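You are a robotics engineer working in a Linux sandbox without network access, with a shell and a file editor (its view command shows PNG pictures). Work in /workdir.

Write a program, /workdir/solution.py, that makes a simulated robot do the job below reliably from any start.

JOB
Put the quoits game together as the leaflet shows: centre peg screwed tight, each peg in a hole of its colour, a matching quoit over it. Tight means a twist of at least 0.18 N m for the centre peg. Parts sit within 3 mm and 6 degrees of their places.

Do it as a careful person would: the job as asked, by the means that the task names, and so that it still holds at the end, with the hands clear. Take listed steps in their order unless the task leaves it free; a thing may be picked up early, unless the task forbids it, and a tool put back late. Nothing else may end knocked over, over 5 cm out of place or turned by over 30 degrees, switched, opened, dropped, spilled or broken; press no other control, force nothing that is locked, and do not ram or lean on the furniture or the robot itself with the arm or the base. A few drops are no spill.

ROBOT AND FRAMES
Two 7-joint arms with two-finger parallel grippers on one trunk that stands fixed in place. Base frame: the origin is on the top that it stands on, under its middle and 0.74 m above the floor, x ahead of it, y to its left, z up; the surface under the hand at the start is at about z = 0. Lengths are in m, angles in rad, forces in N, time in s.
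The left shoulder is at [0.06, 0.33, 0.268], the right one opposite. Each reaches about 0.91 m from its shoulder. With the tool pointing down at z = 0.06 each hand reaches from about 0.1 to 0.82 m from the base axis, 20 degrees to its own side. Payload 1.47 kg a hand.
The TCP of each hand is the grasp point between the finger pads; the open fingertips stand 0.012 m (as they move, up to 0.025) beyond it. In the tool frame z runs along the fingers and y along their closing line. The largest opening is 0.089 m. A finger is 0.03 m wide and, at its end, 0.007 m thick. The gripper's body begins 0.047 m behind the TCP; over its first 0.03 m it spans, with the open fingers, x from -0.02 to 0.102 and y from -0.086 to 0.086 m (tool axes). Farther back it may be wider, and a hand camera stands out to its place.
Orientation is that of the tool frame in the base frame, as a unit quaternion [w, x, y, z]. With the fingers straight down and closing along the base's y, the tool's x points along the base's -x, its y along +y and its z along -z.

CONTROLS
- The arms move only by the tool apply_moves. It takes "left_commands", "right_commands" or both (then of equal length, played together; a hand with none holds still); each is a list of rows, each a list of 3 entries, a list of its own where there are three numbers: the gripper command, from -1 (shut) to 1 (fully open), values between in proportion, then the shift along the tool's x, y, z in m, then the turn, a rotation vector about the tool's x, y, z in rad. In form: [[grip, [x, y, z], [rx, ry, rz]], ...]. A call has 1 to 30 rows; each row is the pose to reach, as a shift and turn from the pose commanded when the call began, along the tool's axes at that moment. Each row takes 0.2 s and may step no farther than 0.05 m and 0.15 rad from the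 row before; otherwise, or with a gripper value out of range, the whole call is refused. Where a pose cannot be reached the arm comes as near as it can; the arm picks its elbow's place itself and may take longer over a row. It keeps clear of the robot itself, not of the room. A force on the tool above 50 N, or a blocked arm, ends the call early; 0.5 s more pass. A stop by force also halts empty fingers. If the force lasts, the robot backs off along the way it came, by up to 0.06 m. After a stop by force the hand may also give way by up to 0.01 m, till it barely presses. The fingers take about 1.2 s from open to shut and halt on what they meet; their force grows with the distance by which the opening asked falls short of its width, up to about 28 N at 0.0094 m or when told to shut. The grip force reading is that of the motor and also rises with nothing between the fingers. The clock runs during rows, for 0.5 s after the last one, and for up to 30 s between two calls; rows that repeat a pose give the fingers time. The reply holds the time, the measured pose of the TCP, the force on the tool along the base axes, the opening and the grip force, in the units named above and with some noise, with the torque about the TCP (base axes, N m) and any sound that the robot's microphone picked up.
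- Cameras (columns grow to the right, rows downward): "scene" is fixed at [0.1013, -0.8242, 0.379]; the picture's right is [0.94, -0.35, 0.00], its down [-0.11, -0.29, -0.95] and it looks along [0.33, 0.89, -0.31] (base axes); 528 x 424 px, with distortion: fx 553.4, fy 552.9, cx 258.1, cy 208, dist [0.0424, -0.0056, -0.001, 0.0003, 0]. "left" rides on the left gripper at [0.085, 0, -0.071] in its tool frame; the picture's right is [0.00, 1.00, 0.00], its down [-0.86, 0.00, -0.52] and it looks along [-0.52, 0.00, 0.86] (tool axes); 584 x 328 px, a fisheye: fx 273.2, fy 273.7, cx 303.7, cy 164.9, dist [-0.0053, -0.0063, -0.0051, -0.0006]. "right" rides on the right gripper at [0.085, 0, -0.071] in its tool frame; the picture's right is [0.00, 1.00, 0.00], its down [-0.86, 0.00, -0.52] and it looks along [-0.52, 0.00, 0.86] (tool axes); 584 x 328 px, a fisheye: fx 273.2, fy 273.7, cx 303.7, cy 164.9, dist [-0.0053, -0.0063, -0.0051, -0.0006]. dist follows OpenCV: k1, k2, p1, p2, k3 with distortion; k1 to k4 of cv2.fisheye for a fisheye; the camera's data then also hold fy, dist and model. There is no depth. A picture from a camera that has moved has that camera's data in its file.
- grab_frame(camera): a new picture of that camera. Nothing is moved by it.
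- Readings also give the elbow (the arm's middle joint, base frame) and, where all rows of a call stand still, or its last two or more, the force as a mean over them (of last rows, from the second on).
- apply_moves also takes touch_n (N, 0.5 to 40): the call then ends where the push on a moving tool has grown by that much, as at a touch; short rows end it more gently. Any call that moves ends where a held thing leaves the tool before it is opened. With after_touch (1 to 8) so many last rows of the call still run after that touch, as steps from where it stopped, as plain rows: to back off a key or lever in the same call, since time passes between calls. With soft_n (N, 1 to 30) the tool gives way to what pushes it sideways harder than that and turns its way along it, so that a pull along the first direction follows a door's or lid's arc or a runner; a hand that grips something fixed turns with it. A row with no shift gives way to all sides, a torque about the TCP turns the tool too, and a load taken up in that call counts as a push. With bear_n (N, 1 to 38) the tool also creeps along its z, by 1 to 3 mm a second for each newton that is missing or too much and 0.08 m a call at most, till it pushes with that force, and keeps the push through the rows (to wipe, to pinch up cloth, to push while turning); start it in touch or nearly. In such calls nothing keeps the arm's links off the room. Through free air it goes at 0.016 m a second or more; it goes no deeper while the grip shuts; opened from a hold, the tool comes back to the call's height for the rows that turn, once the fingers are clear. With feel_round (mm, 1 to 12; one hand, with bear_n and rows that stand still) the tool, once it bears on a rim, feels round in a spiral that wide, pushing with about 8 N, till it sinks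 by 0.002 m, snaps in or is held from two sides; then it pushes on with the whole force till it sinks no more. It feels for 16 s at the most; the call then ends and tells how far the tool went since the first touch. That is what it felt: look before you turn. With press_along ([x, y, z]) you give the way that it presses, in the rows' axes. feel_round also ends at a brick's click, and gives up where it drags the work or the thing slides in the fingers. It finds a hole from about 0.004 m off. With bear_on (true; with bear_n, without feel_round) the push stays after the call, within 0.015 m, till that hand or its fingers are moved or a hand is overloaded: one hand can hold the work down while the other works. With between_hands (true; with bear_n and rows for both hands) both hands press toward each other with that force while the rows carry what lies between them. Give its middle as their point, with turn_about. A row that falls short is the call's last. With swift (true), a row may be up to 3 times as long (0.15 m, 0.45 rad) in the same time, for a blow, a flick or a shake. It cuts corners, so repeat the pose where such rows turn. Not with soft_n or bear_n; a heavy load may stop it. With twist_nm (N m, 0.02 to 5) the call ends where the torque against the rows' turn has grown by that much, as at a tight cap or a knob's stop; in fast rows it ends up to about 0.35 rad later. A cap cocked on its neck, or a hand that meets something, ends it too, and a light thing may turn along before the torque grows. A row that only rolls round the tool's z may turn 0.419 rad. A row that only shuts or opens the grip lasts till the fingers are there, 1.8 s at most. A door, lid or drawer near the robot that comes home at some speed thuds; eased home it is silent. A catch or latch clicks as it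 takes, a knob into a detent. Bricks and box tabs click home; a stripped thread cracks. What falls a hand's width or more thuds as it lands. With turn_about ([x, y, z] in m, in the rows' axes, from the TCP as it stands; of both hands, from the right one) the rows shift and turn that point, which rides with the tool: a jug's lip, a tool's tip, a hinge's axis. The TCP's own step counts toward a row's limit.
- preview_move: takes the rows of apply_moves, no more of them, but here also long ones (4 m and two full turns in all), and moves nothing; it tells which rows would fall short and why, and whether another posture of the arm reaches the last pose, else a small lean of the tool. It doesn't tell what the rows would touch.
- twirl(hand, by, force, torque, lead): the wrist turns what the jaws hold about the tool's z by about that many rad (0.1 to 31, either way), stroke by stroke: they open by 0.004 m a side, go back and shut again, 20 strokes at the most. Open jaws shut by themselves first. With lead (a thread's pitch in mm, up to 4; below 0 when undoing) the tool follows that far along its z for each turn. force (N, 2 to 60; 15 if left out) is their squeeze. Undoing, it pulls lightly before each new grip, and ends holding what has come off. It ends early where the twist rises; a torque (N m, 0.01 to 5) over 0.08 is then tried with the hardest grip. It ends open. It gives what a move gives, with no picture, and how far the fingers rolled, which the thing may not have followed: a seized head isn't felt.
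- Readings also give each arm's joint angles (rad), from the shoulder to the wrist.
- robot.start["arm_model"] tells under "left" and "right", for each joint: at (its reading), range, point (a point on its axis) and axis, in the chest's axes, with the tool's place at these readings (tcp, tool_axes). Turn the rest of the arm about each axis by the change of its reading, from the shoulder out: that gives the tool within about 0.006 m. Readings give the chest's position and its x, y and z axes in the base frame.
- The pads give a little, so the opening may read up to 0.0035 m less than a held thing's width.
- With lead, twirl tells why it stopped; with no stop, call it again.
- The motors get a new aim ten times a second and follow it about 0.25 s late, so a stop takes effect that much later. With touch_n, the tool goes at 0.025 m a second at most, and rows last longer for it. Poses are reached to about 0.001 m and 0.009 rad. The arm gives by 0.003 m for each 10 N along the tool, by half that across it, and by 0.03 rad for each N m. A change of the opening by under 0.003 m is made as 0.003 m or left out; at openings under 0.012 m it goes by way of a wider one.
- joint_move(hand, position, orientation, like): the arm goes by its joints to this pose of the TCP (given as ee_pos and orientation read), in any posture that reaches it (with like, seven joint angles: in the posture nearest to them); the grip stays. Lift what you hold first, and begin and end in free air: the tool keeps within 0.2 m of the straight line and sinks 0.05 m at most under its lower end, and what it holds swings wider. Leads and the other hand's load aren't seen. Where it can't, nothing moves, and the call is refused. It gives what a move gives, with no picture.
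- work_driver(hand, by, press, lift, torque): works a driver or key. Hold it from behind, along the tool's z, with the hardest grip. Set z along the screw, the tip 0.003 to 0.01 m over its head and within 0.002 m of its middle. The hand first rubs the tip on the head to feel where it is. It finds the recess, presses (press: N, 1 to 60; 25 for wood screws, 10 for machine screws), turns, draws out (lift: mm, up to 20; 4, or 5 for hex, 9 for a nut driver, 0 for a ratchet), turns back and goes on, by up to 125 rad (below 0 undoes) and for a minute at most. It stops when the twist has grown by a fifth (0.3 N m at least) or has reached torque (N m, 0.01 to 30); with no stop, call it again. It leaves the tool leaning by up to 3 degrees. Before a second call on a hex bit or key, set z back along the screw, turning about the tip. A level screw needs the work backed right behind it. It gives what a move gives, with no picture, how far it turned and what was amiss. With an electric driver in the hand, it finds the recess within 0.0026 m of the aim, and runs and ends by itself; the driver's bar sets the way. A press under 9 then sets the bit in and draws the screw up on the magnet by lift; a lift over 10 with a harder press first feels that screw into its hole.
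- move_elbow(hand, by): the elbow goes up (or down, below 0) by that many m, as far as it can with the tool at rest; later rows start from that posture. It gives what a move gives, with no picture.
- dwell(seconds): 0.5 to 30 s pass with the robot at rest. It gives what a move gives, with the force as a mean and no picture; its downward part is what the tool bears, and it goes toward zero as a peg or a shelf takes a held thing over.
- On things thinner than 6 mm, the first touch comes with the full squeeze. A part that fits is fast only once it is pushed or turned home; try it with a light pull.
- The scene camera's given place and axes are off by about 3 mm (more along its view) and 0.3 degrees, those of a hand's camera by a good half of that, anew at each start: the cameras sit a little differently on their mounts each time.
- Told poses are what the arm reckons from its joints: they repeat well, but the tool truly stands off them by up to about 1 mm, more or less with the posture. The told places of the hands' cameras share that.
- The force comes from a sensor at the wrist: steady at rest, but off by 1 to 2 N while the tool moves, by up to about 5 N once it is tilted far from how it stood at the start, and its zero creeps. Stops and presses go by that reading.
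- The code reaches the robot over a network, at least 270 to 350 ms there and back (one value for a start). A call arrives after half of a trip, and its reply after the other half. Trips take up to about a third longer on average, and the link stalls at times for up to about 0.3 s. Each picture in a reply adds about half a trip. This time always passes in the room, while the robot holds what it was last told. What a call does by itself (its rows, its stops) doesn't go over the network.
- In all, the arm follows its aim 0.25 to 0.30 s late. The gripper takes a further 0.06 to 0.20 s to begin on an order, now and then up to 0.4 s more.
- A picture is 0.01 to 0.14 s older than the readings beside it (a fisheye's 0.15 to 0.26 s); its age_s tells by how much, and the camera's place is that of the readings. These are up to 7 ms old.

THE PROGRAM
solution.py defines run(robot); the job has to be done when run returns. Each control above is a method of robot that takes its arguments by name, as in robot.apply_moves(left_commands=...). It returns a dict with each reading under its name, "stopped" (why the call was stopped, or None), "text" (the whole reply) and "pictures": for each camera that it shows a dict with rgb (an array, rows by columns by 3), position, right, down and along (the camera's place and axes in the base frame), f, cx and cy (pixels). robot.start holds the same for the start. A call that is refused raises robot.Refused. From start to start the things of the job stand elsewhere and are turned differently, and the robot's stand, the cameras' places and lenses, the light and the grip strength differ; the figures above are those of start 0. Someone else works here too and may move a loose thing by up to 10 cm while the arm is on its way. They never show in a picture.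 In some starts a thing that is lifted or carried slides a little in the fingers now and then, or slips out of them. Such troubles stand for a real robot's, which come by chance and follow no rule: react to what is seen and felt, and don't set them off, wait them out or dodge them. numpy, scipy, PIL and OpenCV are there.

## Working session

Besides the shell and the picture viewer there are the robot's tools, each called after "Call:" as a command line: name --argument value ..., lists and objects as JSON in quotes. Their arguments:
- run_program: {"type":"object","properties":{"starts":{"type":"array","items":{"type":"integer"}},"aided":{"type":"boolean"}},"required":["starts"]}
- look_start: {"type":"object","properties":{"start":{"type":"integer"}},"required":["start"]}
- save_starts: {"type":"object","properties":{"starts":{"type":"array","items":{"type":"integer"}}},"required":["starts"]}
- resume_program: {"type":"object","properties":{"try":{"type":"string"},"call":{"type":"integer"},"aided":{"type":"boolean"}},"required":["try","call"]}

Start 0 reads:
time_s: 0.0
left_ee_pos: [0.3617, 0.5288, 0.3306]
left_orientation: [0.0, 0.001, 1.0, -0.001]
left_wrist_force: [0.0, 0.0, 0.0]
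left_moment: [0.0, 0.0, 0.0]
left_finger_gap: 0.0887
left_grip_force: 0.1
left_joint angles: [-0.993, -0.424, 0.326, 2.135, 0.136, 1.415, 2.426]
left_elbow: [0.033, 0.2579, 0.556]
right_ee_pos: [0.5143, 0.0309, 0.2574]
right_orientation: [0.0, 0.0, 1.0, 0.0]
right_wrist_force: [0.0, 0.0, 0.0]
right_moment: [0.0, 0.0, 0.0]
right_finger_gap: 0.0887
right_grip_force: 0.0
right_joint angles: [0.45, 0.375, 0.278, 1.482, -0.105, 1.299, -2.405]
right_elbow: [0.193, -0.2501, 0.522]
chest position: [-0.0002, -0.0001, 0.268]
chest axes: [[1.0, -0.0002, 0.0], [0.0002, 1.0, 0.0], [0.0, 0.0, 1.0]]
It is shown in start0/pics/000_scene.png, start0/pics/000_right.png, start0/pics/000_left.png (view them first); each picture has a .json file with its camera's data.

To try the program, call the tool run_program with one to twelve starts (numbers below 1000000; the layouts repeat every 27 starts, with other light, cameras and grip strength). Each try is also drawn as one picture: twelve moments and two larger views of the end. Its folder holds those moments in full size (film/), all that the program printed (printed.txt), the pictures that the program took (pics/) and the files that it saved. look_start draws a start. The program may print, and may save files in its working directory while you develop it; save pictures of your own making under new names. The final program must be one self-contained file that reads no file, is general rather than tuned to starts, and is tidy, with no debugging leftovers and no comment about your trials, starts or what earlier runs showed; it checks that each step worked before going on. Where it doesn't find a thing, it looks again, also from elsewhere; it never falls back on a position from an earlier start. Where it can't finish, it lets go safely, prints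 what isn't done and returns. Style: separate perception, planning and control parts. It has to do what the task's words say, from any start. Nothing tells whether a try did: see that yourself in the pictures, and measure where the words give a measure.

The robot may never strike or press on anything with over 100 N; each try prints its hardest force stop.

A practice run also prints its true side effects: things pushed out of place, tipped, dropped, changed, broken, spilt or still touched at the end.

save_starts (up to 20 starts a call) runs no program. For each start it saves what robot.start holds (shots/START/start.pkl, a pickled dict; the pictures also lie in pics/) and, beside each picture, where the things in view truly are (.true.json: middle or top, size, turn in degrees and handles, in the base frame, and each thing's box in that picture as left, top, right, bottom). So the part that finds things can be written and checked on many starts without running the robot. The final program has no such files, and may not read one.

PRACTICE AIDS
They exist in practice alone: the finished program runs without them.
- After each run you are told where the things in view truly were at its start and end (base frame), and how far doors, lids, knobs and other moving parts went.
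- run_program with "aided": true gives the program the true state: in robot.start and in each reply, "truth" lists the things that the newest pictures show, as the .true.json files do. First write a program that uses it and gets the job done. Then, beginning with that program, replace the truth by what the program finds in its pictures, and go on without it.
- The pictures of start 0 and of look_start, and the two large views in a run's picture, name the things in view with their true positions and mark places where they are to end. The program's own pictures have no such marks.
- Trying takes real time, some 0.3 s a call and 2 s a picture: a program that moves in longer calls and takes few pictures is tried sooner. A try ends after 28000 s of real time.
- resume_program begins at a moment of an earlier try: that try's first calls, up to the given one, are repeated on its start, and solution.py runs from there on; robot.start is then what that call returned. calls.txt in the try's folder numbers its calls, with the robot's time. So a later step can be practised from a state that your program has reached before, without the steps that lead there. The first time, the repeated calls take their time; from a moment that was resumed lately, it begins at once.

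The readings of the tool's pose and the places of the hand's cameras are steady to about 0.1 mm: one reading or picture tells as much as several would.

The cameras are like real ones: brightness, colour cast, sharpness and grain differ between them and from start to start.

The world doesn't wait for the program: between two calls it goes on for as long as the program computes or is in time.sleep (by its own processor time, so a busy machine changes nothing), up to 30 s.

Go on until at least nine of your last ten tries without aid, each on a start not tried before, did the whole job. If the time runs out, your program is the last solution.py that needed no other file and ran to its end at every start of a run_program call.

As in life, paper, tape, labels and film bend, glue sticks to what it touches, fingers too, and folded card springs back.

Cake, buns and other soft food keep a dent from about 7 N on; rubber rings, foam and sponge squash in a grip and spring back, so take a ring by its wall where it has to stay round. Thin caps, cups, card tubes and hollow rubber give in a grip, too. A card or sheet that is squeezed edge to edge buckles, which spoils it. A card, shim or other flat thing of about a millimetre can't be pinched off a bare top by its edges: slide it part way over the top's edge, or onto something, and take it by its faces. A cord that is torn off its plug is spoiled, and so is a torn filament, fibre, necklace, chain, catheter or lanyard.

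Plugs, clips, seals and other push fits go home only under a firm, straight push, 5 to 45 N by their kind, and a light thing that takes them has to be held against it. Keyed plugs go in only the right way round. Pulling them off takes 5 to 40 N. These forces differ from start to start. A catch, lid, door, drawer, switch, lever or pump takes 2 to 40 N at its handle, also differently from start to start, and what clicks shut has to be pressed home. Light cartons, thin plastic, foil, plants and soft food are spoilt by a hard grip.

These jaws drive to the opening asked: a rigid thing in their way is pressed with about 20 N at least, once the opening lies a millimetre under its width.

```bash
cd /workdir; ls -laR . | head -50; for f in start0/pics/*.json; do echo $f; cat $f; echo; done; python3 -c "import sys, numpy, scipy, cv2, PIL; print(sys.version, numpy.__version__, scipy.__version__, cv2.__version__)"; nproc; free -g
```

```text
.:
total 16
drwxr-xr-x  4 agent agent 4096 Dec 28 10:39 .
drwxr-xr-x 22 root  root  4096 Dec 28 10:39 ..
drwxr-xr-x  2 agent agent 4096 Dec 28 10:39 pics
drwxr-xr-x  3 agent agent 4096 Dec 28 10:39 start0

./pics:
total 8
drwxr-xr-x 2 agent agent 4096 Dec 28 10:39 .
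drwxr-xr-x 4 agent agent 4096 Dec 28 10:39 ..

./start0:
total 12
drwxr-xr-x 3 agent agent 4096 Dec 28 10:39 .
drwxr-xr-x 4 agent agent 4096 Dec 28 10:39 ..
drwxr-xr-x 2 agent agent 4096 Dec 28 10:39 pics

./start0/pics:
total 888
drwxr-xr-x 2 agent agent   4096 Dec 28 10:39 .
drwxr-xr-x 3 agent agent   4096 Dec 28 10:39 ..
-rw-r--r-- 1 agent agent    276 Jan  1  1970 000_left.json
-rw-r--r-- 1 agent agent 256112 Jan  1  1970 000_left.png
-rw-r--r-- 1 agent agent    275 Jan  1  1970 000_right.json
-rw-r--r-- 1 agent agent 304391 Jan  1  1970 000_right.png
-rw-r--r-- 1 agent agent    273 Jan  1  1970 000_scene.json
-rw-r--r-- 1 agent agent 322079 Jan  1  1970 000_scene.png
start0/pics/000_left.json
{"position": [0.2769, 0.5292, 0.4017], "right": [0.0022, 1.0, -0.0028], "down": [0.8562, -0.0004, 0.5166], "along": [0.5166, -0.0034, -0.8562], "f": 273.2, "cx": 303.7, "cy": 164.9, "fy": 273.7, "dist": [-0.0053, -0.0063, -0.0051, -0.0006], "model": "fisheye", "age_s": 0.164}
start0/pics/000_right.json
{"position": [0.4295, 0.0304, 0.3288], "right": [0.0013, 1.0, 0.0001], "down": [0.8557, -0.0012, 0.5175], "along": [0.5175, -0.0006, -0.8557], "f": 273.2, "cx": 303.7, "cy": 164.9, "fy": 273.7, "dist": [-0.0053, -0.0063, -0.0051, -0.0006], "model": "fisheye", "age_s": 0.203}
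start0/pics/000_scene.json
{"position": [0.1013, -0.8242, 0.379], "right": [0.9364, -0.351, 0.0], "down": [-0.1086, -0.2896, -0.951], "along": [0.3338, 0.8905, -0.3093], "f": 553.4, "cx": 258.1, "cy": 208.0, "fy": 552.9, "dist": [0.0424, -0.0056, -0.001, 0.0003, 0], "model": "radial", "age_s": 0.08}
3.13.15 (main, Aug  5 2026, 12:25:43) [GCC 15.3.0] 2.3.5 1.16.1 4.12.0
2
               total        used        free      shared  buff/cache   available
Mem:               3           0           3           0           0           3
Swap:              0           0           0
```

View /workdir/start0/pics/000_scene.png

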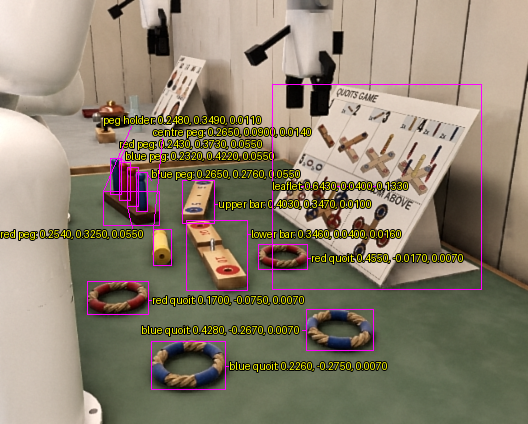

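View /workdir/start0/pics/000_right.png

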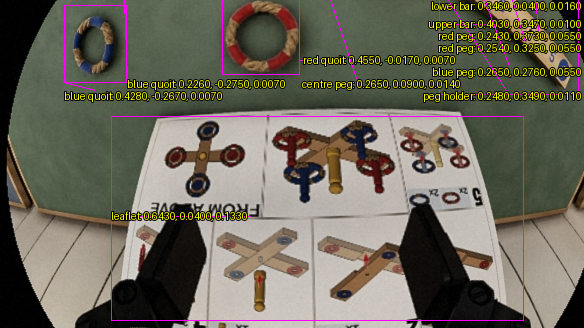

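View /workdir/start0/pics/000_left.png

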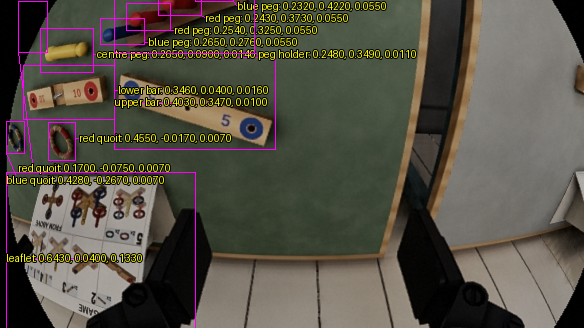

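Call:
save_starts --starts '[0,1,2,3,4,5,6,7,8,9,10,11,12,13]'

```text
shots/0: start.pkl, pics/000_scene.true.json, pics/000_right.true.json, pics/000_left.true.json
shots/1: start.pkl, pics/000_scene.true.json, pics/000_right.true.json, pics/000_left.true.json
shots/2: start.pkl, pics/000_scene.true.json, pics/000_right.true.json, pics/000_left.true.json
shots/3: start.pkl, pics/000_scene.true.json, pics/000_right.true.json, pics/000_left.true.json
shots/4: start.pkl, pics/000_scene.true.json, pics/000_right.true.json, pics/000_left.true.json
shots/5: start.pkl, pics/000_scene.true.json, pics/000_right.true.json, pics/000_left.true.json
shots/6: start.pkl, pics/000_scene.true.json, pics/000_right.true.json, pics/000_left.true.json
shots/7: start.pkl, pics/000_scene.true.json, pics/000_right.true.json, pics/000_left.true.json
shots/8: start.pkl, pics/000_scene.true.json, pics/000_right.true.json, pics/000_left.true.json
shots/9: start.pkl, pics/000_scene.true.json, pics/000_right.true.json, pics/000_left.true.json
shots/10: start.pkl, pics/000_scene.true.json, pics/000_right.true.json, pics/000_left.true.json
shots/11: start.pkl, pics/000_scene.true.json, pics/000_right.true.json, pics/000_left.true.json
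shots/12: start.pkl, pics/000_scene.true.json, pics/000_right.true.json, pics/000_left.true.json
shots/13: start.pkl, pics/000_scene.true.json, pics/000_right.true.json, pics/000_left.true.json
```

```bash
cd /workdir; ls -R shots/0; cat shots/0/pics/000_scene.true.json; echo; python3 -c "
import pickle
s=pickle.load(open('shots/0/start.pkl','rb'))
for k,v in s.items():
    if k=='pictures':
        for c,p in v.items(): print(c,{a:(b if a!='rgb' else b.shape) for a,b in p.items()})
    else: print(k,v)
"
```

```text
shots/0:
pics
start.pkl

shots/0/pics:
000_left.json
000_left.png
000_left.true.json
000_right.json
000_right.png
000_right.true.json
000_scene.json
000_scene.png
000_scene.true.json
{"time_s": 0.0, "things": [{"name": "lower bar", "centre": [0.346, 0.04, 0.016], "size": [0.27, 0.045, 0.032], "yaw": -93.0, "tilt": 0, "foot_top_z": [0.0, 0.032], "box": [186, 220, 247, 290]}, {"name": "upper bar", "centre": [0.403, 0.347, 0.01], "size": [0.27, 0.045, 0.02], "yaw": 69.0, "tilt": 0, "foot_top_z": [0.0, 0.02], "box": [182, 180, 214, 223]}, {"name": "blue peg", "centre": [0.232, 0.422, 0.055], "size": [0.018, 0.018, 0.096], "yaw": -77.0, "tilt": 0, "foot_top_z": [0.007, 0.103], "box": [110, 158, 121, 194]}, {"name": "blue quoit", "centre": [0.226, -0.275, 0.007], "size": [0.086, 0.086, 0.014], "yaw": -162.0, "tilt": 0, "foot_top_z": [0.0, 0.014], "box": [151, 341, 225, 389]}, {"name": "red peg", "centre": [0.243, 0.373, 0.055], "size": [0.018, 0.018, 0.096], "yaw": -77.0, "tilt": 0, "foot_top_z": [0.007, 0.103], "box": [119, 162, 130, 200]}, {"name": "red quoit", "centre": [0.17, -0.075, 0.007], "size": [0.086, 0.086, 0.014], "yaw": -144.0, "tilt": 0, "foot_top_z": [0.0, 0.014], "box": [87, 281, 148, 314]}, {"name": "red peg", "centre": [0.254, 0.325, 0.055], "size":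 [0.018, 0.018, 0.096], "yaw": -77.0, "tilt": 0, "foot_top_z": [0.007, 0.103], "box": [127, 167, 138, 206]}, {"name": "red quoit", "centre": [0.455, -0.017, 0.007], "size": [0.086, 0.086, 0.014], "yaw": -57.0, "tilt": 0, "foot_top_z": [0.0, 0.014], "box": [258, 244, 307, 269]}, {"name": "blue peg", "centre": [0.265, 0.276, 0.055], "size": [0.018, 0.018, 0.096], "yaw": -77.0, "tilt": 0, "foot_top_z": [0.007, 0.103], "box": [136, 172, 147, 211]}, {"name": "blue quoit", "centre": [0.428, -0.267, 0.007], "size": [0.086, 0.086, 0.014], "yaw": -28.0, "tilt": 0, "foot_top_z": [0.0, 0.014], "box": [306, 309, 373, 350]}, {"name": "centre peg", "centre": [0.265, 0.09, 0.014], "size": [0.03, 0.03, 0.117], "yaw": 81.0, "tilt": 92, "foot_top_z": [-0.003, 0.03], "box": [153, 229, 171, 265]}, {"name": "leaflet", "centre": [0.643, 0.04, 0.133], "size": [0.42, 0.193, 0.265], "yaw": -89.0, "tilt": 0, "foot_top_z": [0.0, 0.265], "box": [272, 84, 481, 289]}, {"name": "peg holder", "centre": [0.248, 0.349, 0.011], "size": [0.2, 0.05, 0.022], "yaw": -77.0, "tilt": 0, "foot_top_z": [0.0, 0.022], "box": [103, 191, 159, 225]}]}
stopped None
text time_s: 0.0
left_ee_pos: [0.3617, 0.5288, 0.3306]
left_orientation: [0.0, 0.001, 1.0, -0.001]
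left_wrist_force: [0.0, 0.0, 0.0]
left_moment: [0.0, 0.0, 0.0]
left_finger_gap: 0.0887
left_grip_force: 0.1
left_joint angles: [-0.993, -0.424, 0.326, 2.135, 0.136, 1.415, 2.426]
left_elbow: [0.033, 0.2579, 0.556]
right_ee_pos: [0.5143, 0.0309, 0.2574]
right_orientation: [0.0, 0.0, 1.0, 0.0]
right_wrist_force: [0.0, 0.0, 0.0]
right_moment: [0.0, 0.0, 0.0]
right_finger_gap: 0.0887
right_grip_force: 0.0
right_joint angles: [0.45, 0.375, 0.278, 1.482, -0.105, 1.299, -2.405]
right_elbow: [0.193, -0.2501, 0.522]
chest position: [-0.0002, -0.0001, 0.268]
chest axes: [[1.0, -0.0002, 0.0], [0.0002, 1.0, 0.0], [0.0, 0.0, 1.0]]
time_s 0.0
left_ee_pos [0.3617, 0.5288, 0.3306]
left_orientation [0.0, 0.001, 1.0, -0.001]
left_wrist_force [0.0, 0.0, 0.0]
left_moment [0.0, 0.0, 0.0]
left_finger_gap 0.0887
left_grip_force 0.1
left_joint angles [-0.993, -0.424, 0.326, 2.135, 0.136, 1.415, 2.426]
left_elbow [0.033, 0.2579, 0.556]
right_ee_pos [0.5143, 0.0309, 0.2574]
right_orientation [0.0, 0.0, 1.0, 0.0]
right_wrist_force [0.0, 0.0, 0.0]
right_moment [0.0, 0.0, 0.0]
right_finger_gap 0.0887
right_grip_force 0.0
right_joint angles [0.45, 0.375, 0.278, 1.482, -0.105, 1.299, -2.405]
right_elbow [0.193, -0.2501, 0.522]
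chest position [-0.0002, -0.0001, 0.268]
chest axes [[1.0, -0.0002, 0.0], [0.0002, 1.0, 0.0], [0.0, 0.0, 1.0]]
scene {'position': array([ 0.1013, -0.8242,  0.379 ]), 'right': array([ 0.9364, -0.351 ,  0.    ]), 'down': array([-0.1086, -0.2896, -0.951 ]), 'along': array([ 0.3338,  0.8905, -0.3093]), 'f': 553.4, 'cx': 258.1, 'cy': 208.0, 'fy': 552.9, 'dist': array([ 0.0424, -0.0056, -0.001 ,  0.0003,  0.    ]), 'model': 'radial', 'age_s': 0.08, 'rgb': (424, 528, 3)}
right {'position': array([0.4295, 0.0304, 0.3288]), 'right': array([1.3e-03, 1.0e+00, 1.0e-04]), 'down': array([ 0.8557, -0.0012,  0.5175]), 'along': array([ 5.175e-01, -6.000e-04, -8.557e-01]), 'f': 273.2, 'cx': 303.7, 'cy': 164.9, 'fy': 273.7, 'dist': array([-0.0053, -0.0063, -0.0051, -0.0006]), 'model': 'fisheye', 'age_s': 0.203, 'rgb': (328, 584, 3)}
left {'position': array([0.2769, 0.5292, 0.4017]), 'right': array([ 0.0022,  1.    , -0.0028]), 'down': array([ 8.562e-01, -4.000e-04,  5.166e-01]), 'along': array([ 0.5166, -0.0034, -0.8562]), 'f': 273.2, 'cx': 303.7, 'cy': 164.9, 'fy': 273.7, 'dist': array([-0.0053, -0.0063, -0.0051, -0.0006]), 'model': 'fisheye', 'age_s': 0.164, 'rgb': (328, 584, 3)}
arm_model {'left': {'at': [-0.99292, -0.42394, 0.32638, 2.13401, 0.13544, 1.41511, 2.42531], 'range': [[-3.05433, 3.05433], [-2.02458, 2.05949], [-3.05433, 3.05433], [-0.05236, 3.15905], [-3.05433, 3.05433], [-1.65806, 3.10669], [-3.05433, 3.05433]], 'point': [[0.06, 0.33, 0.0], [0.06, 0.33, 0.0], [-0.0058, 0.229, 0.2671], [0.033, 0.2578, 0.2875], [0.3043, 0.4796, 0.3096], [0.3043, 0.4796, 0.3096], [0.3617, 0.5292, 0.2124]], 'axis': [[0.0, 0.0, -1.0], [-0.8377, 0.5462, 0.0], [0.2247, 0.3446, -0.9115], [-0.6339, 0.7621, 0.1319], [-0.7457, -0.6474, 0.1572], [-0.6558, 0.755, -0.0015], [0.0006, 0.0025, 1.0]], 'slides':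 [False, False, False, False, False, False, False], 'tcp': [0.3616, 0.5289, 0.0626], 'tool_axes': [[-1.0, 0.0012, 0.0006], [0.0012, 1.0, -0.0025], [-0.0006, -0.0025, -1.0]]}, 'right': {'at': [0.45064, 0.37542, 0.27681, 1.48213, -0.10402, 1.29835, -2.40437], 'range': [[-3.05433, 3.05433], [-2.02458, 2.05949], [-3.05433, 3.05433], [-0.05236, 3.15905], [-3.05433, 3.05433], [-1.65806, 3.10669], [-3.05433, 3.05433]], 'point': [[0.06, -0.33, 0.0], [0.06, -0.33, 0.0], [0.1567, -0.2832, 0.2726], [0.1928, -0.2498, 0.2541], [0.4578, -0.0202, 0.2362], [0.4578, -0.0202, 0.2362], [0.5141, 0.0309, 0.1393]], 'axis': [[0.0, 0.0, 1.0], [-0.4355, 0.9002, 0.0], [0.3301, 0.1597, 0.9304], [-0.6478, 0.7552, 0.1002], [0.7132, 0.6474, -0.2689], [-0.6721, 0.7405, 0.0001], [0.0, 0.0002, -1.0]], 'slides': [False, False, False, False, False, False, False], 'tcp': [0.5141, 0.031, -0.0105], 'tool_axes': [[-1.0, 0.0001, 0.0], [0.0001, 1.0, 0.0002], [0.0, 0.0002, -1.0]]}}
```

Call:
save_starts --starts '[14,15,16,17,18,19,20,21,22,23,24,25,26]'

```text
shots/14: start.pkl, pics/000_scene.true.json, pics/000_right.true.json, pics/000_left.true.json
shots/15: start.pkl, pics/000_scene.true.json, pics/000_right.true.json, pics/000_left.true.json
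shots/16: start.pkl, pics/000_scene.true.json, pics/000_right.true.json, pics/000_left.true.json
shots/17: start.pkl, pics/000_scene.true.json, pics/000_right.true.json, pics/000_left.true.json
shots/18: start.pkl, pics/000_scene.true.json, pics/000_right.true.json, pics/000_left.true.json
shots/19: start.pkl, pics/000_scene.true.json, pics/000_right.true.json, pics/000_left.true.json
shots/20: start.pkl, pics/000_scene.true.json, pics/000_right.true.json, pics/000_left.true.json
shots/21: start.pkl, pics/000_scene.true.json, pics/000_right.true.json, pics/000_left.true.json
shots/22: start.pkl, pics/000_scene.true.json, pics/000_right.true.json, pics/000_left.true.json
shots/23: start.pkl, pics/000_scene.true.json, pics/000_right.true.json, pics/000_left.true.json
shots/24: start.pkl, pics/000_scene.true.json, pics/000_right.true.json, pics/000_left.true.json
shots/25: start.pkl, pics/000_scene.true.json, pics/000_right.true.json, pics/000_left.true.json
shots/26: start.pkl, pics/000_scene.true.json, pics/000_right.true.json, pics/000_left.true.json
```

```bash
cd /workdir; mkdir -p tmp; python3 -c "
import cv2
for c in ['scene','right','left']:
    im=cv2.imread(f'shots/0/pics/000_{c}.png')
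    cv2.imwrite(f'tmp/s0_{c}.png',cv2.resize(im,None,fx=2.5,fy=2.5,interpolation=cv2.INTER_CUBIC))
"
```

```text
(no output)
```

View /workdir/tmp/s0_scene.png

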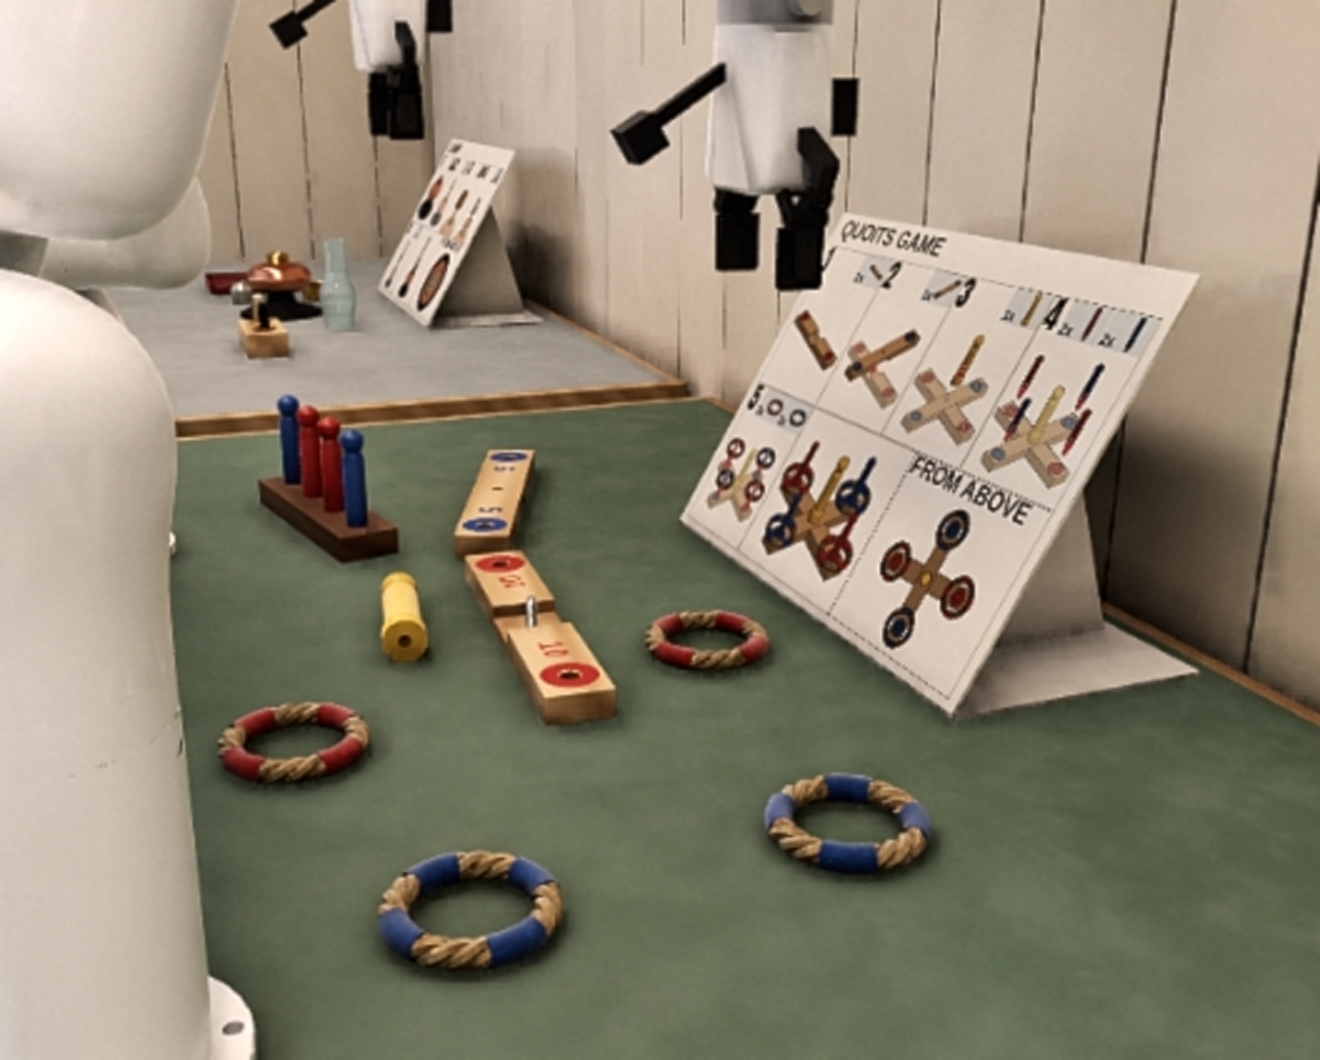

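View /workdir/tmp/s0_right.png

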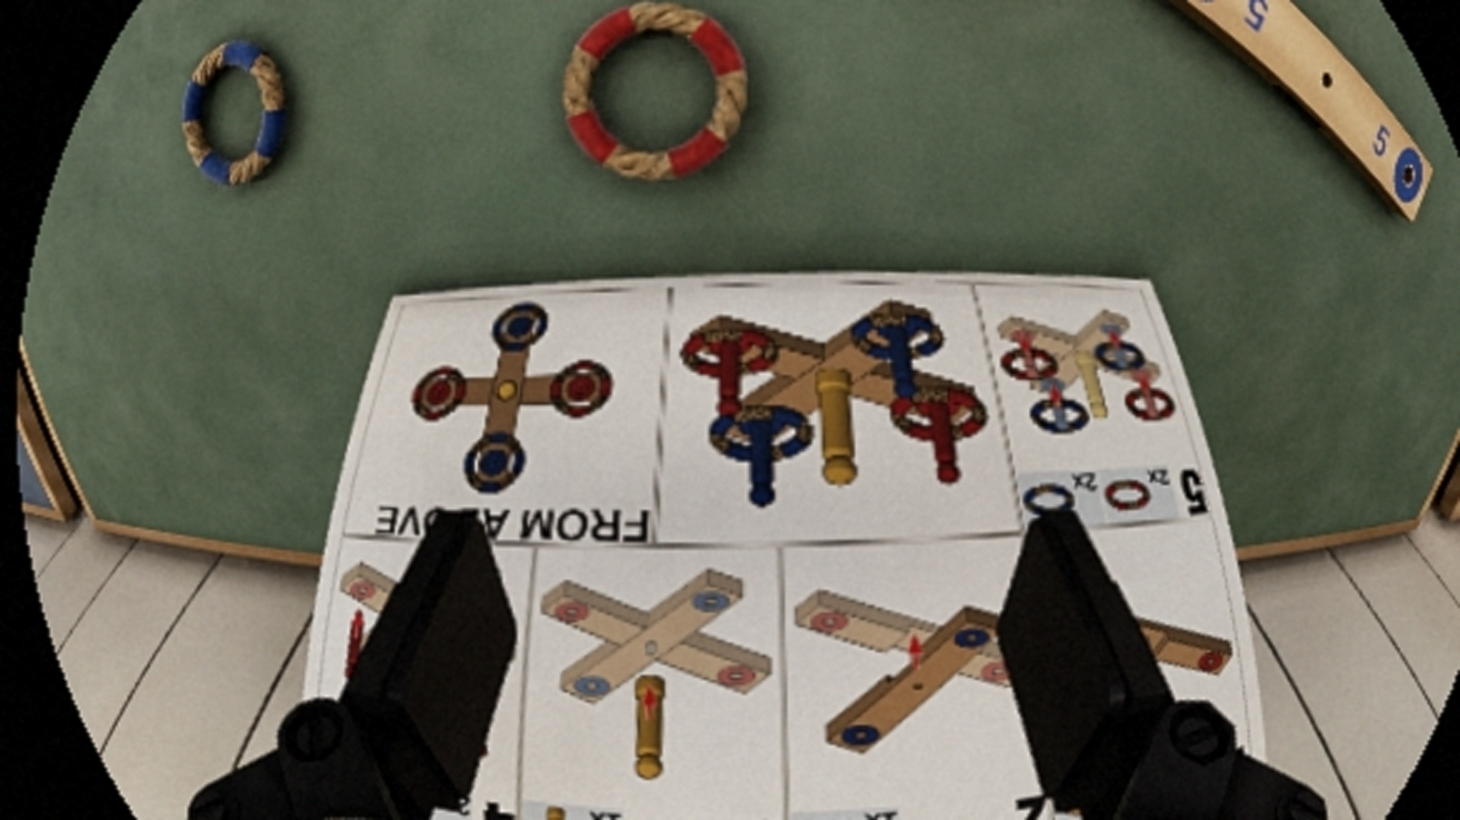

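```bash
cd /workdir; python3 -c "
import json,pickle,glob
for s in range(27):
    T={}
    st=pickle.load(open(f'shots/{s}/start.pkl','rb'))
    seen=[]
    for c in ['scene','left','right']:
        for t in json.load(open(f'shots/{s}/pics/000_{c}.true.json'))['things']:
            k=(t['name'],tuple(t['centre']))
            if k not in T: T[k]=t
    print('START',s,'L',st['left_ee_pos'],'R',st['right_ee_pos'],'scene',st['pictures']['scene']['position'], st['chest position'])
    print('   ', '; '.join(f\"{k[0]} {t['centre'][0]:.3f},{t['centre'][1]:.3f} y{t['yaw']:.0f}\" for k,t in sorted(T.items())))
    print('   sizes', sorted(set((k[0].split()[-1],tuple(t['size'])) for k,t in T.items())) if s<4 else '')
"
```

```text
START 0 L [0.3617, 0.5288, 0.3306] R [0.5143, 0.0309, 0.2574] scene [ 0.1013 -0.8242  0.379 ] [-0.0002, -0.0001, 0.268]
    blue peg 0.232,0.422 y-77; blue peg 0.265,0.276 y-77; blue quoit 0.226,-0.275 y-162; blue quoit 0.428,-0.267 y-28; centre peg 0.265,0.090 y81; leaflet 0.643,0.040 y-89; lower bar 0.346,0.040 y-93; peg holder 0.248,0.349 y-77; red peg 0.243,0.373 y-77; red peg 0.254,0.325 y-77; red quoit 0.170,-0.075 y-144; red quoit 0.455,-0.017 y-57; upper bar 0.403,0.347 y69
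   sizes [('bar', (0.27, 0.045, 0.02)), ('bar', (0.27, 0.045, 0.032)), ('holder', (0.2, 0.05, 0.022)), ('leaflet', (0.42, 0.193, 0.265)), ('peg', (0.018, 0.018, 0.096)), ('peg', (0.03, 0.03, 0.117)), ('quoit', (0.086, 0.086, 0.014))]
START 1 L [0.0685, 0.7307, 0.2626] R [0.3852, 0.0721, 0.3261] scene [0.0115 0.8649 0.8979] [-0.0, -0.0002, 0.2681]
    blue peg 0.258,0.600 y-80; blue peg 0.284,0.452 y-80; blue quoit 0.264,-0.008 y-80; blue quoit 0.411,-0.157 y89; centre peg 0.298,0.270 y-122; leaflet 0.618,0.187 y-88; lower bar 0.422,0.462 y-113; peg holder 0.271,0.526 y-80; red peg 0.267,0.551 y-80; red peg 0.275,0.502 y-80; red quoit 0.191,-0.179 y156; red quoit 0.342,0.120 y69; upper bar 0.164,0.289 y96
   sizes [('bar', (0.27, 0.045, 0.02)), ('bar', (0.27, 0.045, 0.032)), ('holder', (0.2, 0.05, 0.022)), ('leaflet', (0.42, 0.193, 0.265)), ('peg', (0.018, 0.018, 0.096)), ('peg', (0.03, 0.03, 0.117)), ('quoit', (0.086, 0.086, 0.014))]
START 2 L [0.3733, 0.5232, 0.3067] R [0.4604, 0.0393, 0.2706] scene [0.6834 0.8783 0.8038] [-0.0001, 0.0, 0.268]
    blue peg 0.492,0.425 y-144; blue peg 0.612,0.514 y-144; blue quoit 0.132,-0.147 y-120; blue quoit 0.383,0.208 y22; centre peg 0.529,0.285 y-165; leaflet 0.617,-0.010 y-138; lower bar 0.302,0.098 y-53; peg holder 0.552,0.469 y-144; red peg 0.532,0.455 y-144; red peg 0.572,0.484 y-144; red quoit 0.107,0.102 y167; red quoit 0.323,0.348 y-116; upper bar 0.413,0.556 y27
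   sizes [('bar', (0.27, 0.045, 0.02)), ('bar', (0.27, 0.045, 0.032)), ('holder', (0.2, 0.05, 0.022)), ('leaflet', (0.42, 0.193, 0.265)), ('peg', (0.018, 0.018, 0.096)), ('peg', (0.03, 0.03, 0.117)), ('quoit', (0.086, 0.086, 0.014))]
START 3 L [0.3759, 0.1091, 0.3305] R [0.2973, -0.6527, 0.2627] scene [-0.0459  0.321   0.7915] [-0.0001, -0.0, 0.2679]
    blue peg 0.399,0.123 y-70; blue peg 0.449,-0.018 y-70; blue quoit 0.183,-0.378 y-99; blue quoit 0.382,-0.661 y150; centre peg 0.429,-0.176 y141; lower bar 0.308,-0.275 y-93; peg holder 0.424,0.052 y-70; red peg 0.416,0.076 y-70; red peg 0.433,0.029 y-70; red quoit 0.144,-0.647 y0; red quoit 0.418,-0.469 y-145; upper bar 0.199,-0.119 y-90
   sizes [('bar', (0.27, 0.045, 0.02)), ('bar', (0.27, 0.045, 0.032)), ('holder', (0.2, 0.05, 0.022)), ('peg', (0.018, 0.018, 0.096)), ('peg', (0.03, 0.03, 0.117)), ('quoit', (0.086, 0.086, 0.014))]
START 4 L [0.468, 0.4048, 0.2503] R [0.5023, -0.0156, 0.341] scene [ 0.1457 -1.014   0.7141] [-0.0001, 0.0001, 0.2681]
    blue peg 0.306,0.200 y-85; blue peg 0.320,0.051 y-85; blue quoit 0.306,-0.348 y116; blue quoit 0.396,-0.550 y16; centre peg 0.149,-0.061 y152; leaflet 0.627,-0.100 y-83; lower bar 0.439,0.131 y-94; peg holder 0.313,0.125 y-85; red peg 0.311,0.150 y-85; red peg 0.315,0.100 y-85; red quoit 0.108,-0.179 y-112; red quoit 0.127,-0.627 y119; upper bar 0.189,0.264 y96
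   sizes 
START 5 L [0.3906, 0.4694, 0.3315] R [0.4629, 0.0006, 0.2607] scene [-0.5749 -0.249   1.0469] [0.0001, -0.0, 0.268]
    blue peg 0.417,0.186 y-121; blue peg 0.494,0.315 y-121; blue quoit 0.212,0.247 y15; blue quoit 0.264,0.088 y-116; centre peg 0.694,0.325 y133; leaflet 0.583,-0.037 y-131; lower bar 0.433,0.060 y-142; peg holder 0.455,0.250 y-121; red peg 0.443,0.229 y-121; red peg 0.468,0.272 y-121; red quoit -0.119,0.072 y10; red quoit 0.204,-0.034 y105; upper bar 0.398,0.423 y80
   sizes 
START 6 L [0.0686, 0.73, 0.2405] R [0.4579, 0.0682, 0.2432] scene [-0.1126 -0.2177  0.9494] [0.0002, -0.0001, 0.2678]
    blue peg 0.380,0.521 y-91; blue peg 0.383,0.671 y-91; blue quoit 0.156,0.025 y-77; blue quoit 0.298,0.091 y-164; centre peg 0.397,0.413 y-87; leaflet 0.628,0.340 y-83; lower bar 0.232,0.308 y95; peg holder 0.381,0.596 y-91; red peg 0.381,0.571 y-91; red peg 0.382,0.621 y-91; red quoit 0.313,-0.156 y118; red quoit 0.352,0.238 y118; upper bar 0.175,0.599 y-61
   sizes 
START 7 L [0.0681, 0.7304, 0.3506] R [0.5072, 0.0141, 0.2552] scene [-0.3193  0.8019  0.7823] [-0.0002, 0.0001, 0.268]
    blue peg 0.186,0.599 y-80; blue peg 0.211,0.451 y-80; blue quoit 0.192,-0.161 y-19; blue quoit 0.409,0.150 y-103; centre peg 0.317,0.551 y2; leaflet 0.599,0.251 y-88; lower bar 0.196,0.175 y-160; peg holder 0.198,0.525 y-80; red peg 0.194,0.550 y-80; red peg 0.203,0.501 y-80; red quoit 0.182,0.000 y78; red quoit 0.458,-0.041 y25; upper bar 0.322,0.335 y6
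   sizes 
START 8 L [0.377, 0.1054, 0.3328] R [0.5386, -0.393, 0.2874] scene [-0.6036  0.2116  1.0579] [0.0, -0.0001, 0.2681]
    blue peg 0.068,0.077 y-45; blue peg 0.175,-0.028 y-45; blue quoit 0.393,-0.391 y-33; blue quoit 0.718,-0.419 y76; centre peg 0.164,-0.185 y-41; leaflet 0.608,-0.005 y-47; lower bar 0.305,-0.079 y31; peg holder 0.122,0.024 y-45; red peg 0.104,0.042 y-45; red peg 0.139,0.007 y-45; red quoit 0.343,-0.261 y171; red quoit 0.584,-0.533 y-172; upper bar -0.052,-0.135 y-47
   sizes 
START 9 L [0.362, 0.5288, 0.3506] R [0.4623, 0.0232, 0.3132] scene [-0.4237 -0.055   0.752 ] [-0.0, -0.0001, 0.2679]
    blue peg 0.501,0.326 y-131; blue peg 0.600,0.439 y-131; blue quoit 0.166,-0.171 y-123; blue quoit 0.249,0.179 y-30; centre peg 0.733,0.448 y110; leaflet 0.649,0.053 y-140; lower bar 0.430,0.142 y-126; peg holder 0.550,0.383 y-131; red peg 0.534,0.364 y-131; red peg 0.567,0.402 y-131; red quoit 0.100,0.125 y-118; red quoit 0.411,0.270 y48; upper bar 0.291,0.436 y77
   sizes 
START 10 L [0.3921, 0.4841, 0.3053] R [0.4626, 0.0077, 0.2722] scene [-0.7892 -0.2963  0.9194] [0.0, 0.0001, 0.2679]
    blue peg 0.533,0.318 y-133; blue peg 0.636,0.427 y-133; blue quoit 0.017,-0.143 y100; blue quoit 0.261,0.372 y89; centre peg 0.402,0.303 y-78; leaflet 0.544,-0.001 y-135; lower bar 0.306,0.102 y-135; peg holder 0.584,0.373 y-133; red peg 0.567,0.355 y-133; red peg 0.601,0.391 y-133; red quoit -0.132,0.090 y-87; red quoit 0.197,0.219 y112; upper bar 0.358,0.602 y64
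   sizes 
START 11 L [0.3719, 0.1236, 0.3492] R [0.3984, -0.236, 0.3401] scene [ 1.4859 -0.4607  0.9012] [-0.0, 0.0, 0.268]
    blue peg 0.210,0.034 y-7; blue peg 0.359,0.016 y-7; blue quoit 0.797,0.094 y-81; blue quoit 0.874,-0.076 y142; centre peg 0.319,0.170 y-162; leaflet 0.553,0.335 y2; lower bar 0.623,-0.196 y135; peg holder 0.285,0.025 y-7; red peg 0.260,0.028 y-7; red peg 0.310,0.022 y-7; red quoit 0.639,0.046 y-98; red quoit 0.880,-0.206 y178; upper bar 0.264,-0.129 y-169
   sizes 
START 12 L [0.4227, 0.4814, 0.2475] R [0.4622, 0.0253, 0.2699] scene [-0.3251 -0.2683  0.7108] [-0.0003, 0.0001, 0.2679]
    blue peg 0.553,0.379 y-145; blue peg 0.675,0.466 y-145; blue quoit 0.105,-0.136 y-126; blue quoit 0.498,0.163 y24; centre peg 0.567,0.522 y-145; leaflet 0.586,-0.022 y-129; lower bar 0.278,0.279 y131; peg holder 0.614,0.422 y-145; red peg 0.594,0.408 y-145; red peg 0.635,0.437 y-145; red quoit 0.083,0.085 y-20; red quoit 0.234,0.028 y173; upper bar 0.348,0.442 y-43
   sizes 
START 13 L [0.1861, 0.7102, 0.3254] R [0.4587, 0.0608, 0.2704] scene [0.0177 0.1991 1.1697] [0.0002, -0.0001, 0.268]
    blue peg 0.306,0.396 y-106; blue peg 0.348,0.541 y-106; blue quoit 0.264,0.112 y44; blue quoit 0.275,-0.265 y23; centre peg 0.087,0.080 y-168; leaflet 0.570,0.259 y-88; lower bar 0.304,0.255 y-8; peg holder 0.327,0.468 y-106; red peg 0.320,0.444 y-106; red peg 0.334,0.493 y-106; red quoit 0.166,-0.061 y145; red quoit 0.373,-0.093 y-161; upper bar 0.092,0.481 y-171
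   sizes 
START 14 L [0.3936, 0.4731, 0.3015] R [0.3861, 0.0672, 0.3052] scene [-0.2063  1.2682  0.8697] [0.0001, -0.0001, 0.268]
    blue peg 0.304,0.435 y-90; blue peg 0.304,0.585 y-90; blue quoit 0.387,-0.205 y136; blue quoit 0.426,0.078 y-2; centre peg 0.270,0.675 y0; leaflet 0.649,0.342 y-94; lower bar 0.381,0.281 y29; peg holder 0.304,0.510 y-90; red peg 0.304,0.485 y-90; red peg 0.304,0.535 y-90; red quoit 0.119,-0.102 y103; red quoit 0.173,0.100 y-105; upper bar 0.100,0.461 y163
   sizes 
START 15 L [0.0679, 0.73, 0.3047] R [0.4577, 0.0695, 0.2587] scene [-0.1129  0.0248  0.7802] [-0.0001, 0.0, 0.2679]
    blue peg 0.153,0.529 y-69; blue peg 0.206,0.389 y-69; blue quoit 0.067,0.116 y161; blue quoit 0.120,-0.033 y-78; centre peg 0.323,0.231 y108; leaflet 0.500,0.194 y-93; lower bar 0.207,0.186 y-101; peg holder 0.180,0.459 y-69; red peg 0.171,0.482 y-69; red peg 0.188,0.436 y-69; red quoit 0.087,-0.191 y134; red quoit 0.258,-0.110 y-92; upper bar -0.084,0.380 y-98
   sizes 
START 16 L [0.3806, 0.3957, 0.3497] R [0.4563, 0.0783, 0.2885] scene [0.9785 0.7825 0.6934] [-0.0, 0.0, 0.268]
    blue peg 0.025,0.167 y35; blue peg 0.147,0.254 y35; blue quoit 0.473,0.633 y-40; blue quoit 0.496,0.404 y-43; centre peg 0.233,0.016 y-87; lower bar 0.193,0.368 y144; red peg 0.066,0.196 y35; red peg 0.107,0.225 y35; red quoit 0.288,0.536 y29; red quoit 0.599,0.559 y-3; upper bar 0.374,0.166 y61
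   sizes 
START 17 L [0.3571, 0.5324, 0.3405] R [0.386, 0.0656, 0.3028] scene [0.6773 0.876  0.7452] [0.0, -0.0002, 0.2679]
    blue peg 0.572,0.388 y-130; blue peg 0.669,0.502 y-130; blue quoit 0.152,-0.020 y39; blue quoit 0.204,0.216 y-153; centre peg 0.621,0.265 y43; leaflet 0.627,-0.008 y-131; lower bar 0.394,0.237 y42; peg holder 0.621,0.445 y-130; red peg 0.605,0.426 y-130; red peg 0.637,0.464 y-130; red quoit 0.253,0.068 y97; red quoit 0.471,0.097 y73; upper bar 0.340,0.435 y80
   sizes 
START 18 L [0.3703, 0.5229, 0.3508] R [0.4622, 0.0228, 0.3213] scene [0.5913 1.0282 0.6919] [0.0001, -0.0001, 0.268]
    blue peg 0.553,0.353 y-156; blue peg 0.691,0.413 y-156; blue quoit 0.194,-0.071 y33; blue quoit 0.258,0.251 y152; centre peg 0.622,0.584 y-144; leaflet 0.581,-0.051 y-135; lower bar 0.397,0.231 y42; peg holder 0.622,0.383 y-156; red peg 0.599,0.373 y-156; red peg 0.645,0.393 y-156; red quoit 0.173,0.136 y33; red quoit 0.408,0.074 y123; upper bar 0.380,0.479 y61
   sizes 
START 19 L [0.4961, 0.0534, 0.2757] R [0.2415, -0.6873, 0.3252] scene [-0.1487  0.1583  0.9624] [0.0001, -0.0, 0.268]
    blue peg 0.178,-0.057 y-119; blue peg 0.251,0.074 y-119; blue quoit 0.115,-0.455 y7; blue quoit 0.474,-0.707 y-116; centre peg 0.408,-0.178 y76; leaflet 0.629,-0.270 y-90; lower bar 0.367,-0.294 y2; peg holder 0.215,0.009 y-119; red peg 0.203,-0.013 y-119; red peg 0.227,0.031 y-119; red quoit 0.059,-0.583 y-165; red quoit 0.381,-0.474 y29; upper bar 0.092,-0.165 y13
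   sizes 
START 20 L [0.3302, 0.4599, 0.3507] R [0.4603, 0.0471, 0.256] scene [0.7966 1.3977 1.417 ] [0.0001, -0.0, 0.2679]
    blue peg 0.633,0.322 y-129; blue peg 0.727,0.439 y-129; blue quoit 0.144,-0.168 y-113; blue quoit 0.249,-0.051 y-40; centre peg 0.302,0.436 y180; leaflet 0.555,-0.024 y-139; lower bar 0.434,0.219 y-123; red peg 0.664,0.361 y-129; red peg 0.696,0.400 y-129; red quoit 0.110,0.102 y72; red quoit 0.294,0.256 y142; upper bar 0.561,0.565 y-86
   sizes 
START 21 L [0.3382, 0.424, 0.3495] R [0.384, 0.0773, 0.3391] scene [-0.1303  0.5911  0.7597] [0.0, -0.0, 0.2681]
    blue peg 0.345,0.255 y-100; blue peg 0.372,0.402 y-100; blue quoit 0.193,-0.192 y-138; blue quoit 0.413,-0.134 y6; centre peg 0.456,0.217 y-116; leaflet 0.624,0.081 y-90; lower bar 0.300,0.020 y-92; peg holder 0.358,0.328 y-100; red peg 0.354,0.304 y-100; red peg 0.363,0.353 y-100; red quoit 0.345,-0.402 y-68; red quoit 0.431,0.051 y-90; upper bar 0.189,0.266 y97
   sizes 
START 22 L [0.4092, 0.4932, 0.2795] R [0.4622, 0.0155, 0.2894] scene [-0.1047 -0.3088  0.9817] [0.0, 0.0001, 0.268]
    blue peg 0.334,0.449 y-114; blue peg 0.394,0.586 y-114; blue quoit 0.187,0.187 y-69; blue quoit 0.282,-0.244 y-110; centre peg 0.339,0.191 y-158; leaflet 0.625,0.167 y-86; lower bar 0.337,0.323 y-18; peg holder 0.364,0.517 y-114; red peg 0.354,0.494 y-114; red peg 0.374,0.540 y-114; red quoit 0.225,-0.109 y141; red quoit 0.401,0.081 y-1; upper bar 0.145,0.530 y-35
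   sizes 
START 23 L [0.3361, 0.5142, 0.3508] R [0.4618, 0.0185, 0.2422] scene [-0.4356  0.9589  1.0403] [0.0001, 0.0001, 0.268]
    blue peg 0.309,0.445 y-100; blue peg 0.336,0.592 y-100; blue quoit 0.273,-0.187 y-11; blue quoit 0.351,0.018 y62; centre peg 0.487,0.265 y67; leaflet 0.648,0.127 y-90; lower bar 0.091,0.195 y166; peg holder 0.322,0.518 y-100; red peg 0.318,0.494 y-100; red peg 0.327,0.543 y-100; red quoit 0.143,-0.131 y55; red quoit 0.154,0.020 y153; upper bar 0.181,0.527 y96
   sizes 
START 24 L [0.4373, 0.4825, 0.2923] R [0.4625, 0.0252, 0.3469] scene [-0.6643 -0.2654  0.9177] [-0.0002, -0.0001, 0.2679]
    blue peg 0.435,0.306 y-127; blue peg 0.525,0.426 y-127; blue quoit 0.150,-0.167 y-23; blue quoit 0.186,0.302 y132; centre peg 0.547,0.145 y-162; leaflet 0.572,-0.059 y-135; lower bar 0.349,0.042 y18; peg holder 0.480,0.366 y-127; red peg 0.465,0.346 y-127; red peg 0.495,0.386 y-127; red quoit 0.000,0.180 y174; red quoit 0.162,0.117 y33; upper bar 0.472,0.505 y-142
   sizes 
START 25 L [0.3883, 0.5194, 0.346] R [0.3901, 0.035, 0.3315] scene [0.0792 1.0123 0.6772] [-0.0001, -0.0, 0.2681]
    blue peg 0.300,0.427 y-88; blue peg 0.306,0.277 y-88; blue quoit 0.090,-0.172 y111; blue quoit 0.501,-0.253 y62; centre peg 0.394,0.123 y159; leaflet 0.629,0.049 y-94; lower bar 0.177,0.088 y-73; peg holder 0.303,0.352 y-88; red peg 0.302,0.377 y-88; red peg 0.304,0.327 y-88; red quoit 0.283,-0.175 y-136; red quoit 0.367,0.018 y170; upper bar 0.419,0.442 y-107
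   sizes 
START 26 L [0.3812, 0.5154, 0.3426] R [0.3893, 0.0424, 0.307] scene [-0.4225  0.8508  1.1286] [-0.0, 0.0001, 0.268]
    blue peg 0.260,0.636 y-87; blue peg 0.269,0.486 y-87; blue quoit 0.022,0.157 y-70; blue quoit 0.254,-0.221 y-97; centre peg 0.364,0.383 y-117; leaflet 0.583,0.226 y-85; lower bar 0.292,0.174 y-154; peg holder 0.264,0.561 y-87; red peg 0.263,0.586 y-87; red peg 0.266,0.536 y-87; red quoit 0.164,-0.045 y31; red quoit 0.438,-0.065 y-78; upper bar 0.083,0.522 y28
   sizes 
```

```bash
cd /workdir; python3 -c "
import cv2,numpy as np,pickle
for g in range(3):
    rows=[]
    for r in range(3):
        row=[]
        for c in range(3):
            s=g*9+r*3+c
            im=cv2.imread(f'shots/{s}/pics/000_scene.png')
            h,w=im.shape[:2]
            st=pickle.load(open(f'shots/{s}/start.pkl','rb'))
            print(s,[(k,p['rgb'].shape,p['f'],p['model']) for k,p in st['pictures'].items()])
            k=min(640/w,480/h)
            im=cv2.resize(im,None,fx=k,fy=k,interpolation=cv2.INTER_AREA)
            can=np.zeros((480,640,3),np.uint8); can[:im.shape[0],:im.shape[1]]=im[:480,:640]
            cv2.putText(can,str(s),(5,25),0,0.9,(0,255,255),2)
            row.append(can)
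        rows.append(np.hstack(row))
    cv2.imwrite(f'tmp/m{g}.jpg',np.vstack(rows))
"
```

```text
0 [('scene', (424, 528, 3), 553.4, 'radial'), ('right', (328, 584, 3), 273.2, 'fisheye'), ('left', (328, 584, 3), 273.2, 'fisheye')]
1 [('scene', (424, 528, 3), 532.4, 'radial'), ('right', (328, 584, 3), 273.2, 'fisheye'), ('left', (328, 584, 3), 273.2, 'fisheye')]
2 [('scene', (424, 528, 3), 401.1, 'radial'), ('right', (328, 584, 3), 273.2, 'fisheye'), ('left', (328, 584, 3), 273.2, 'fisheye')]
3 [('scene', (424, 528, 3), 515.8, 'radial'), ('right', (328, 584, 3), 273.2, 'fisheye'), ('left', (328, 584, 3), 273.2, 'fisheye')]
4 [('scene', (424, 528, 3), 368.5, 'radial'), ('right', (328, 584, 3), 273.2, 'fisheye'), ('left', (328, 584, 3), 273.2, 'fisheye')]
5 [('scene', (424, 528, 3), 560.2, 'radial'), ('right', (328, 584, 3), 273.2, 'fisheye'), ('left', (328, 584, 3), 273.2, 'fisheye')]
6 [('scene', (424, 528, 3), 415.3, 'radial'), ('right', (328, 584, 3), 273.2, 'fisheye'), ('left', (328, 584, 3), 273.2, 'fisheye')]
7 [('scene', (424, 528, 3), 543.8, 'radial'), ('right', (328, 584, 3), 273.2, 'fisheye'), ('left', (328, 584, 3), 273.2, 'fisheye')]
8 [('scene', (424, 528, 3), 562.3, 'radial'), ('right', (328, 584, 3), 273.2, 'fisheye'), ('left', (328, 584, 3), 273.2, 'fisheye')]
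9 [('scene', (424, 528, 3), 534.5, 'radial'), ('right', (328, 584, 3), 273.2, 'fisheye'), ('left', (328, 584, 3), 273.2, 'fisheye')]
10 [('scene', (424, 528, 3), 573.5, 'radial'), ('right', (328, 584, 3), 273.2, 'fisheye'), ('left', (328, 584, 3), 273.2, 'fisheye')]
11 [('scene', (424, 528, 3), 573.5, 'radial'), ('right', (328, 584, 3), 273.2, 'fisheye'), ('left', (328, 584, 3), 273.2, 'fisheye')]
12 [('scene', (424, 528, 3), 412.5, 'radial'), ('right', (328, 584, 3), 273.2, 'fisheye'), ('left', (328, 584, 3), 273.2, 'fisheye')]
13 [('scene', (424, 528, 3), 497.9, 'radial'), ('right', (328, 584, 3), 273.2, 'fisheye'), ('left', (328, 584, 3), 273.2, 'fisheye')]
14 [('scene', (424, 528, 3), 573.5, 'radial'), ('right', (328, 584, 3), 273.2, 'fisheye'), ('left', (328, 584, 3), 273.2, 'fisheye')]
15 [('scene', (424, 528, 3), 214.6, 'radial'), ('right', (328, 584, 3), 273.2, 'fisheye'), ('left', (328, 584, 3), 273.2, 'fisheye')]
16 [('scene', (424, 528, 3), 467.4, 'radial'), ('right', (328, 584, 3), 273.2, 'fisheye'), ('left', (328, 584, 3), 273.2, 'fisheye')]
17 [('scene', (424, 528, 3), 509.0, 'radial'), ('right', (328, 584, 3), 273.2, 'fisheye'), ('left', (328, 584, 3), 273.2, 'fisheye')]
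18 [('scene', (424, 528, 3), 470.7, 'radial'), ('right', (328, 584, 3), 273.2, 'fisheye'), ('left', (328, 584, 3), 273.2, 'fisheye')]
19 [('scene', (424, 528, 3), 507.5, 'radial'), ('right', (328, 584, 3), 273.2, 'fisheye'), ('left', (328, 584, 3), 273.2, 'fisheye')]
20 [('scene', (424, 528, 3), 573.5, 'radial'), ('right', (328, 584, 3), 273.2, 'fisheye'), ('left', (328, 584, 3), 273.2, 'fisheye')]
21 [('scene', (424, 528, 3), 517.1, 'radial'), ('right', (328, 584, 3), 273.2, 'fisheye'), ('left', (328, 584, 3), 273.2, 'fisheye')]
22 [('scene', (424, 528, 3), 449.8, 'radial'), ('right', (328, 584, 3), 273.2, 'fisheye'), ('left', (328, 584, 3), 273.2, 'fisheye')]
23 [('scene', (424, 528, 3), 573.5, 'radial'), ('right', (328, 584, 3), 273.2, 'fisheye'), ('left', (328, 584, 3), 273.2, 'fisheye')]
24 [('scene', (424, 528, 3), 573.5, 'radial'), ('right', (328, 584, 3), 273.2, 'fisheye'), ('left', (328, 584, 3), 273.2, 'fisheye')]
25 [('scene', (424, 528, 3), 526.7, 'radial'), ('right', (328, 584, 3), 273.2, 'fisheye'), ('left', (328, 584, 3), 273.2, 'fisheye')]
26 [('scene', (424, 528, 3), 573.5, 'radial'), ('right', (328, 584, 3), 273.2, 'fisheye'), ('left', (328, 584, 3), 273.2, 'fisheye')]
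```

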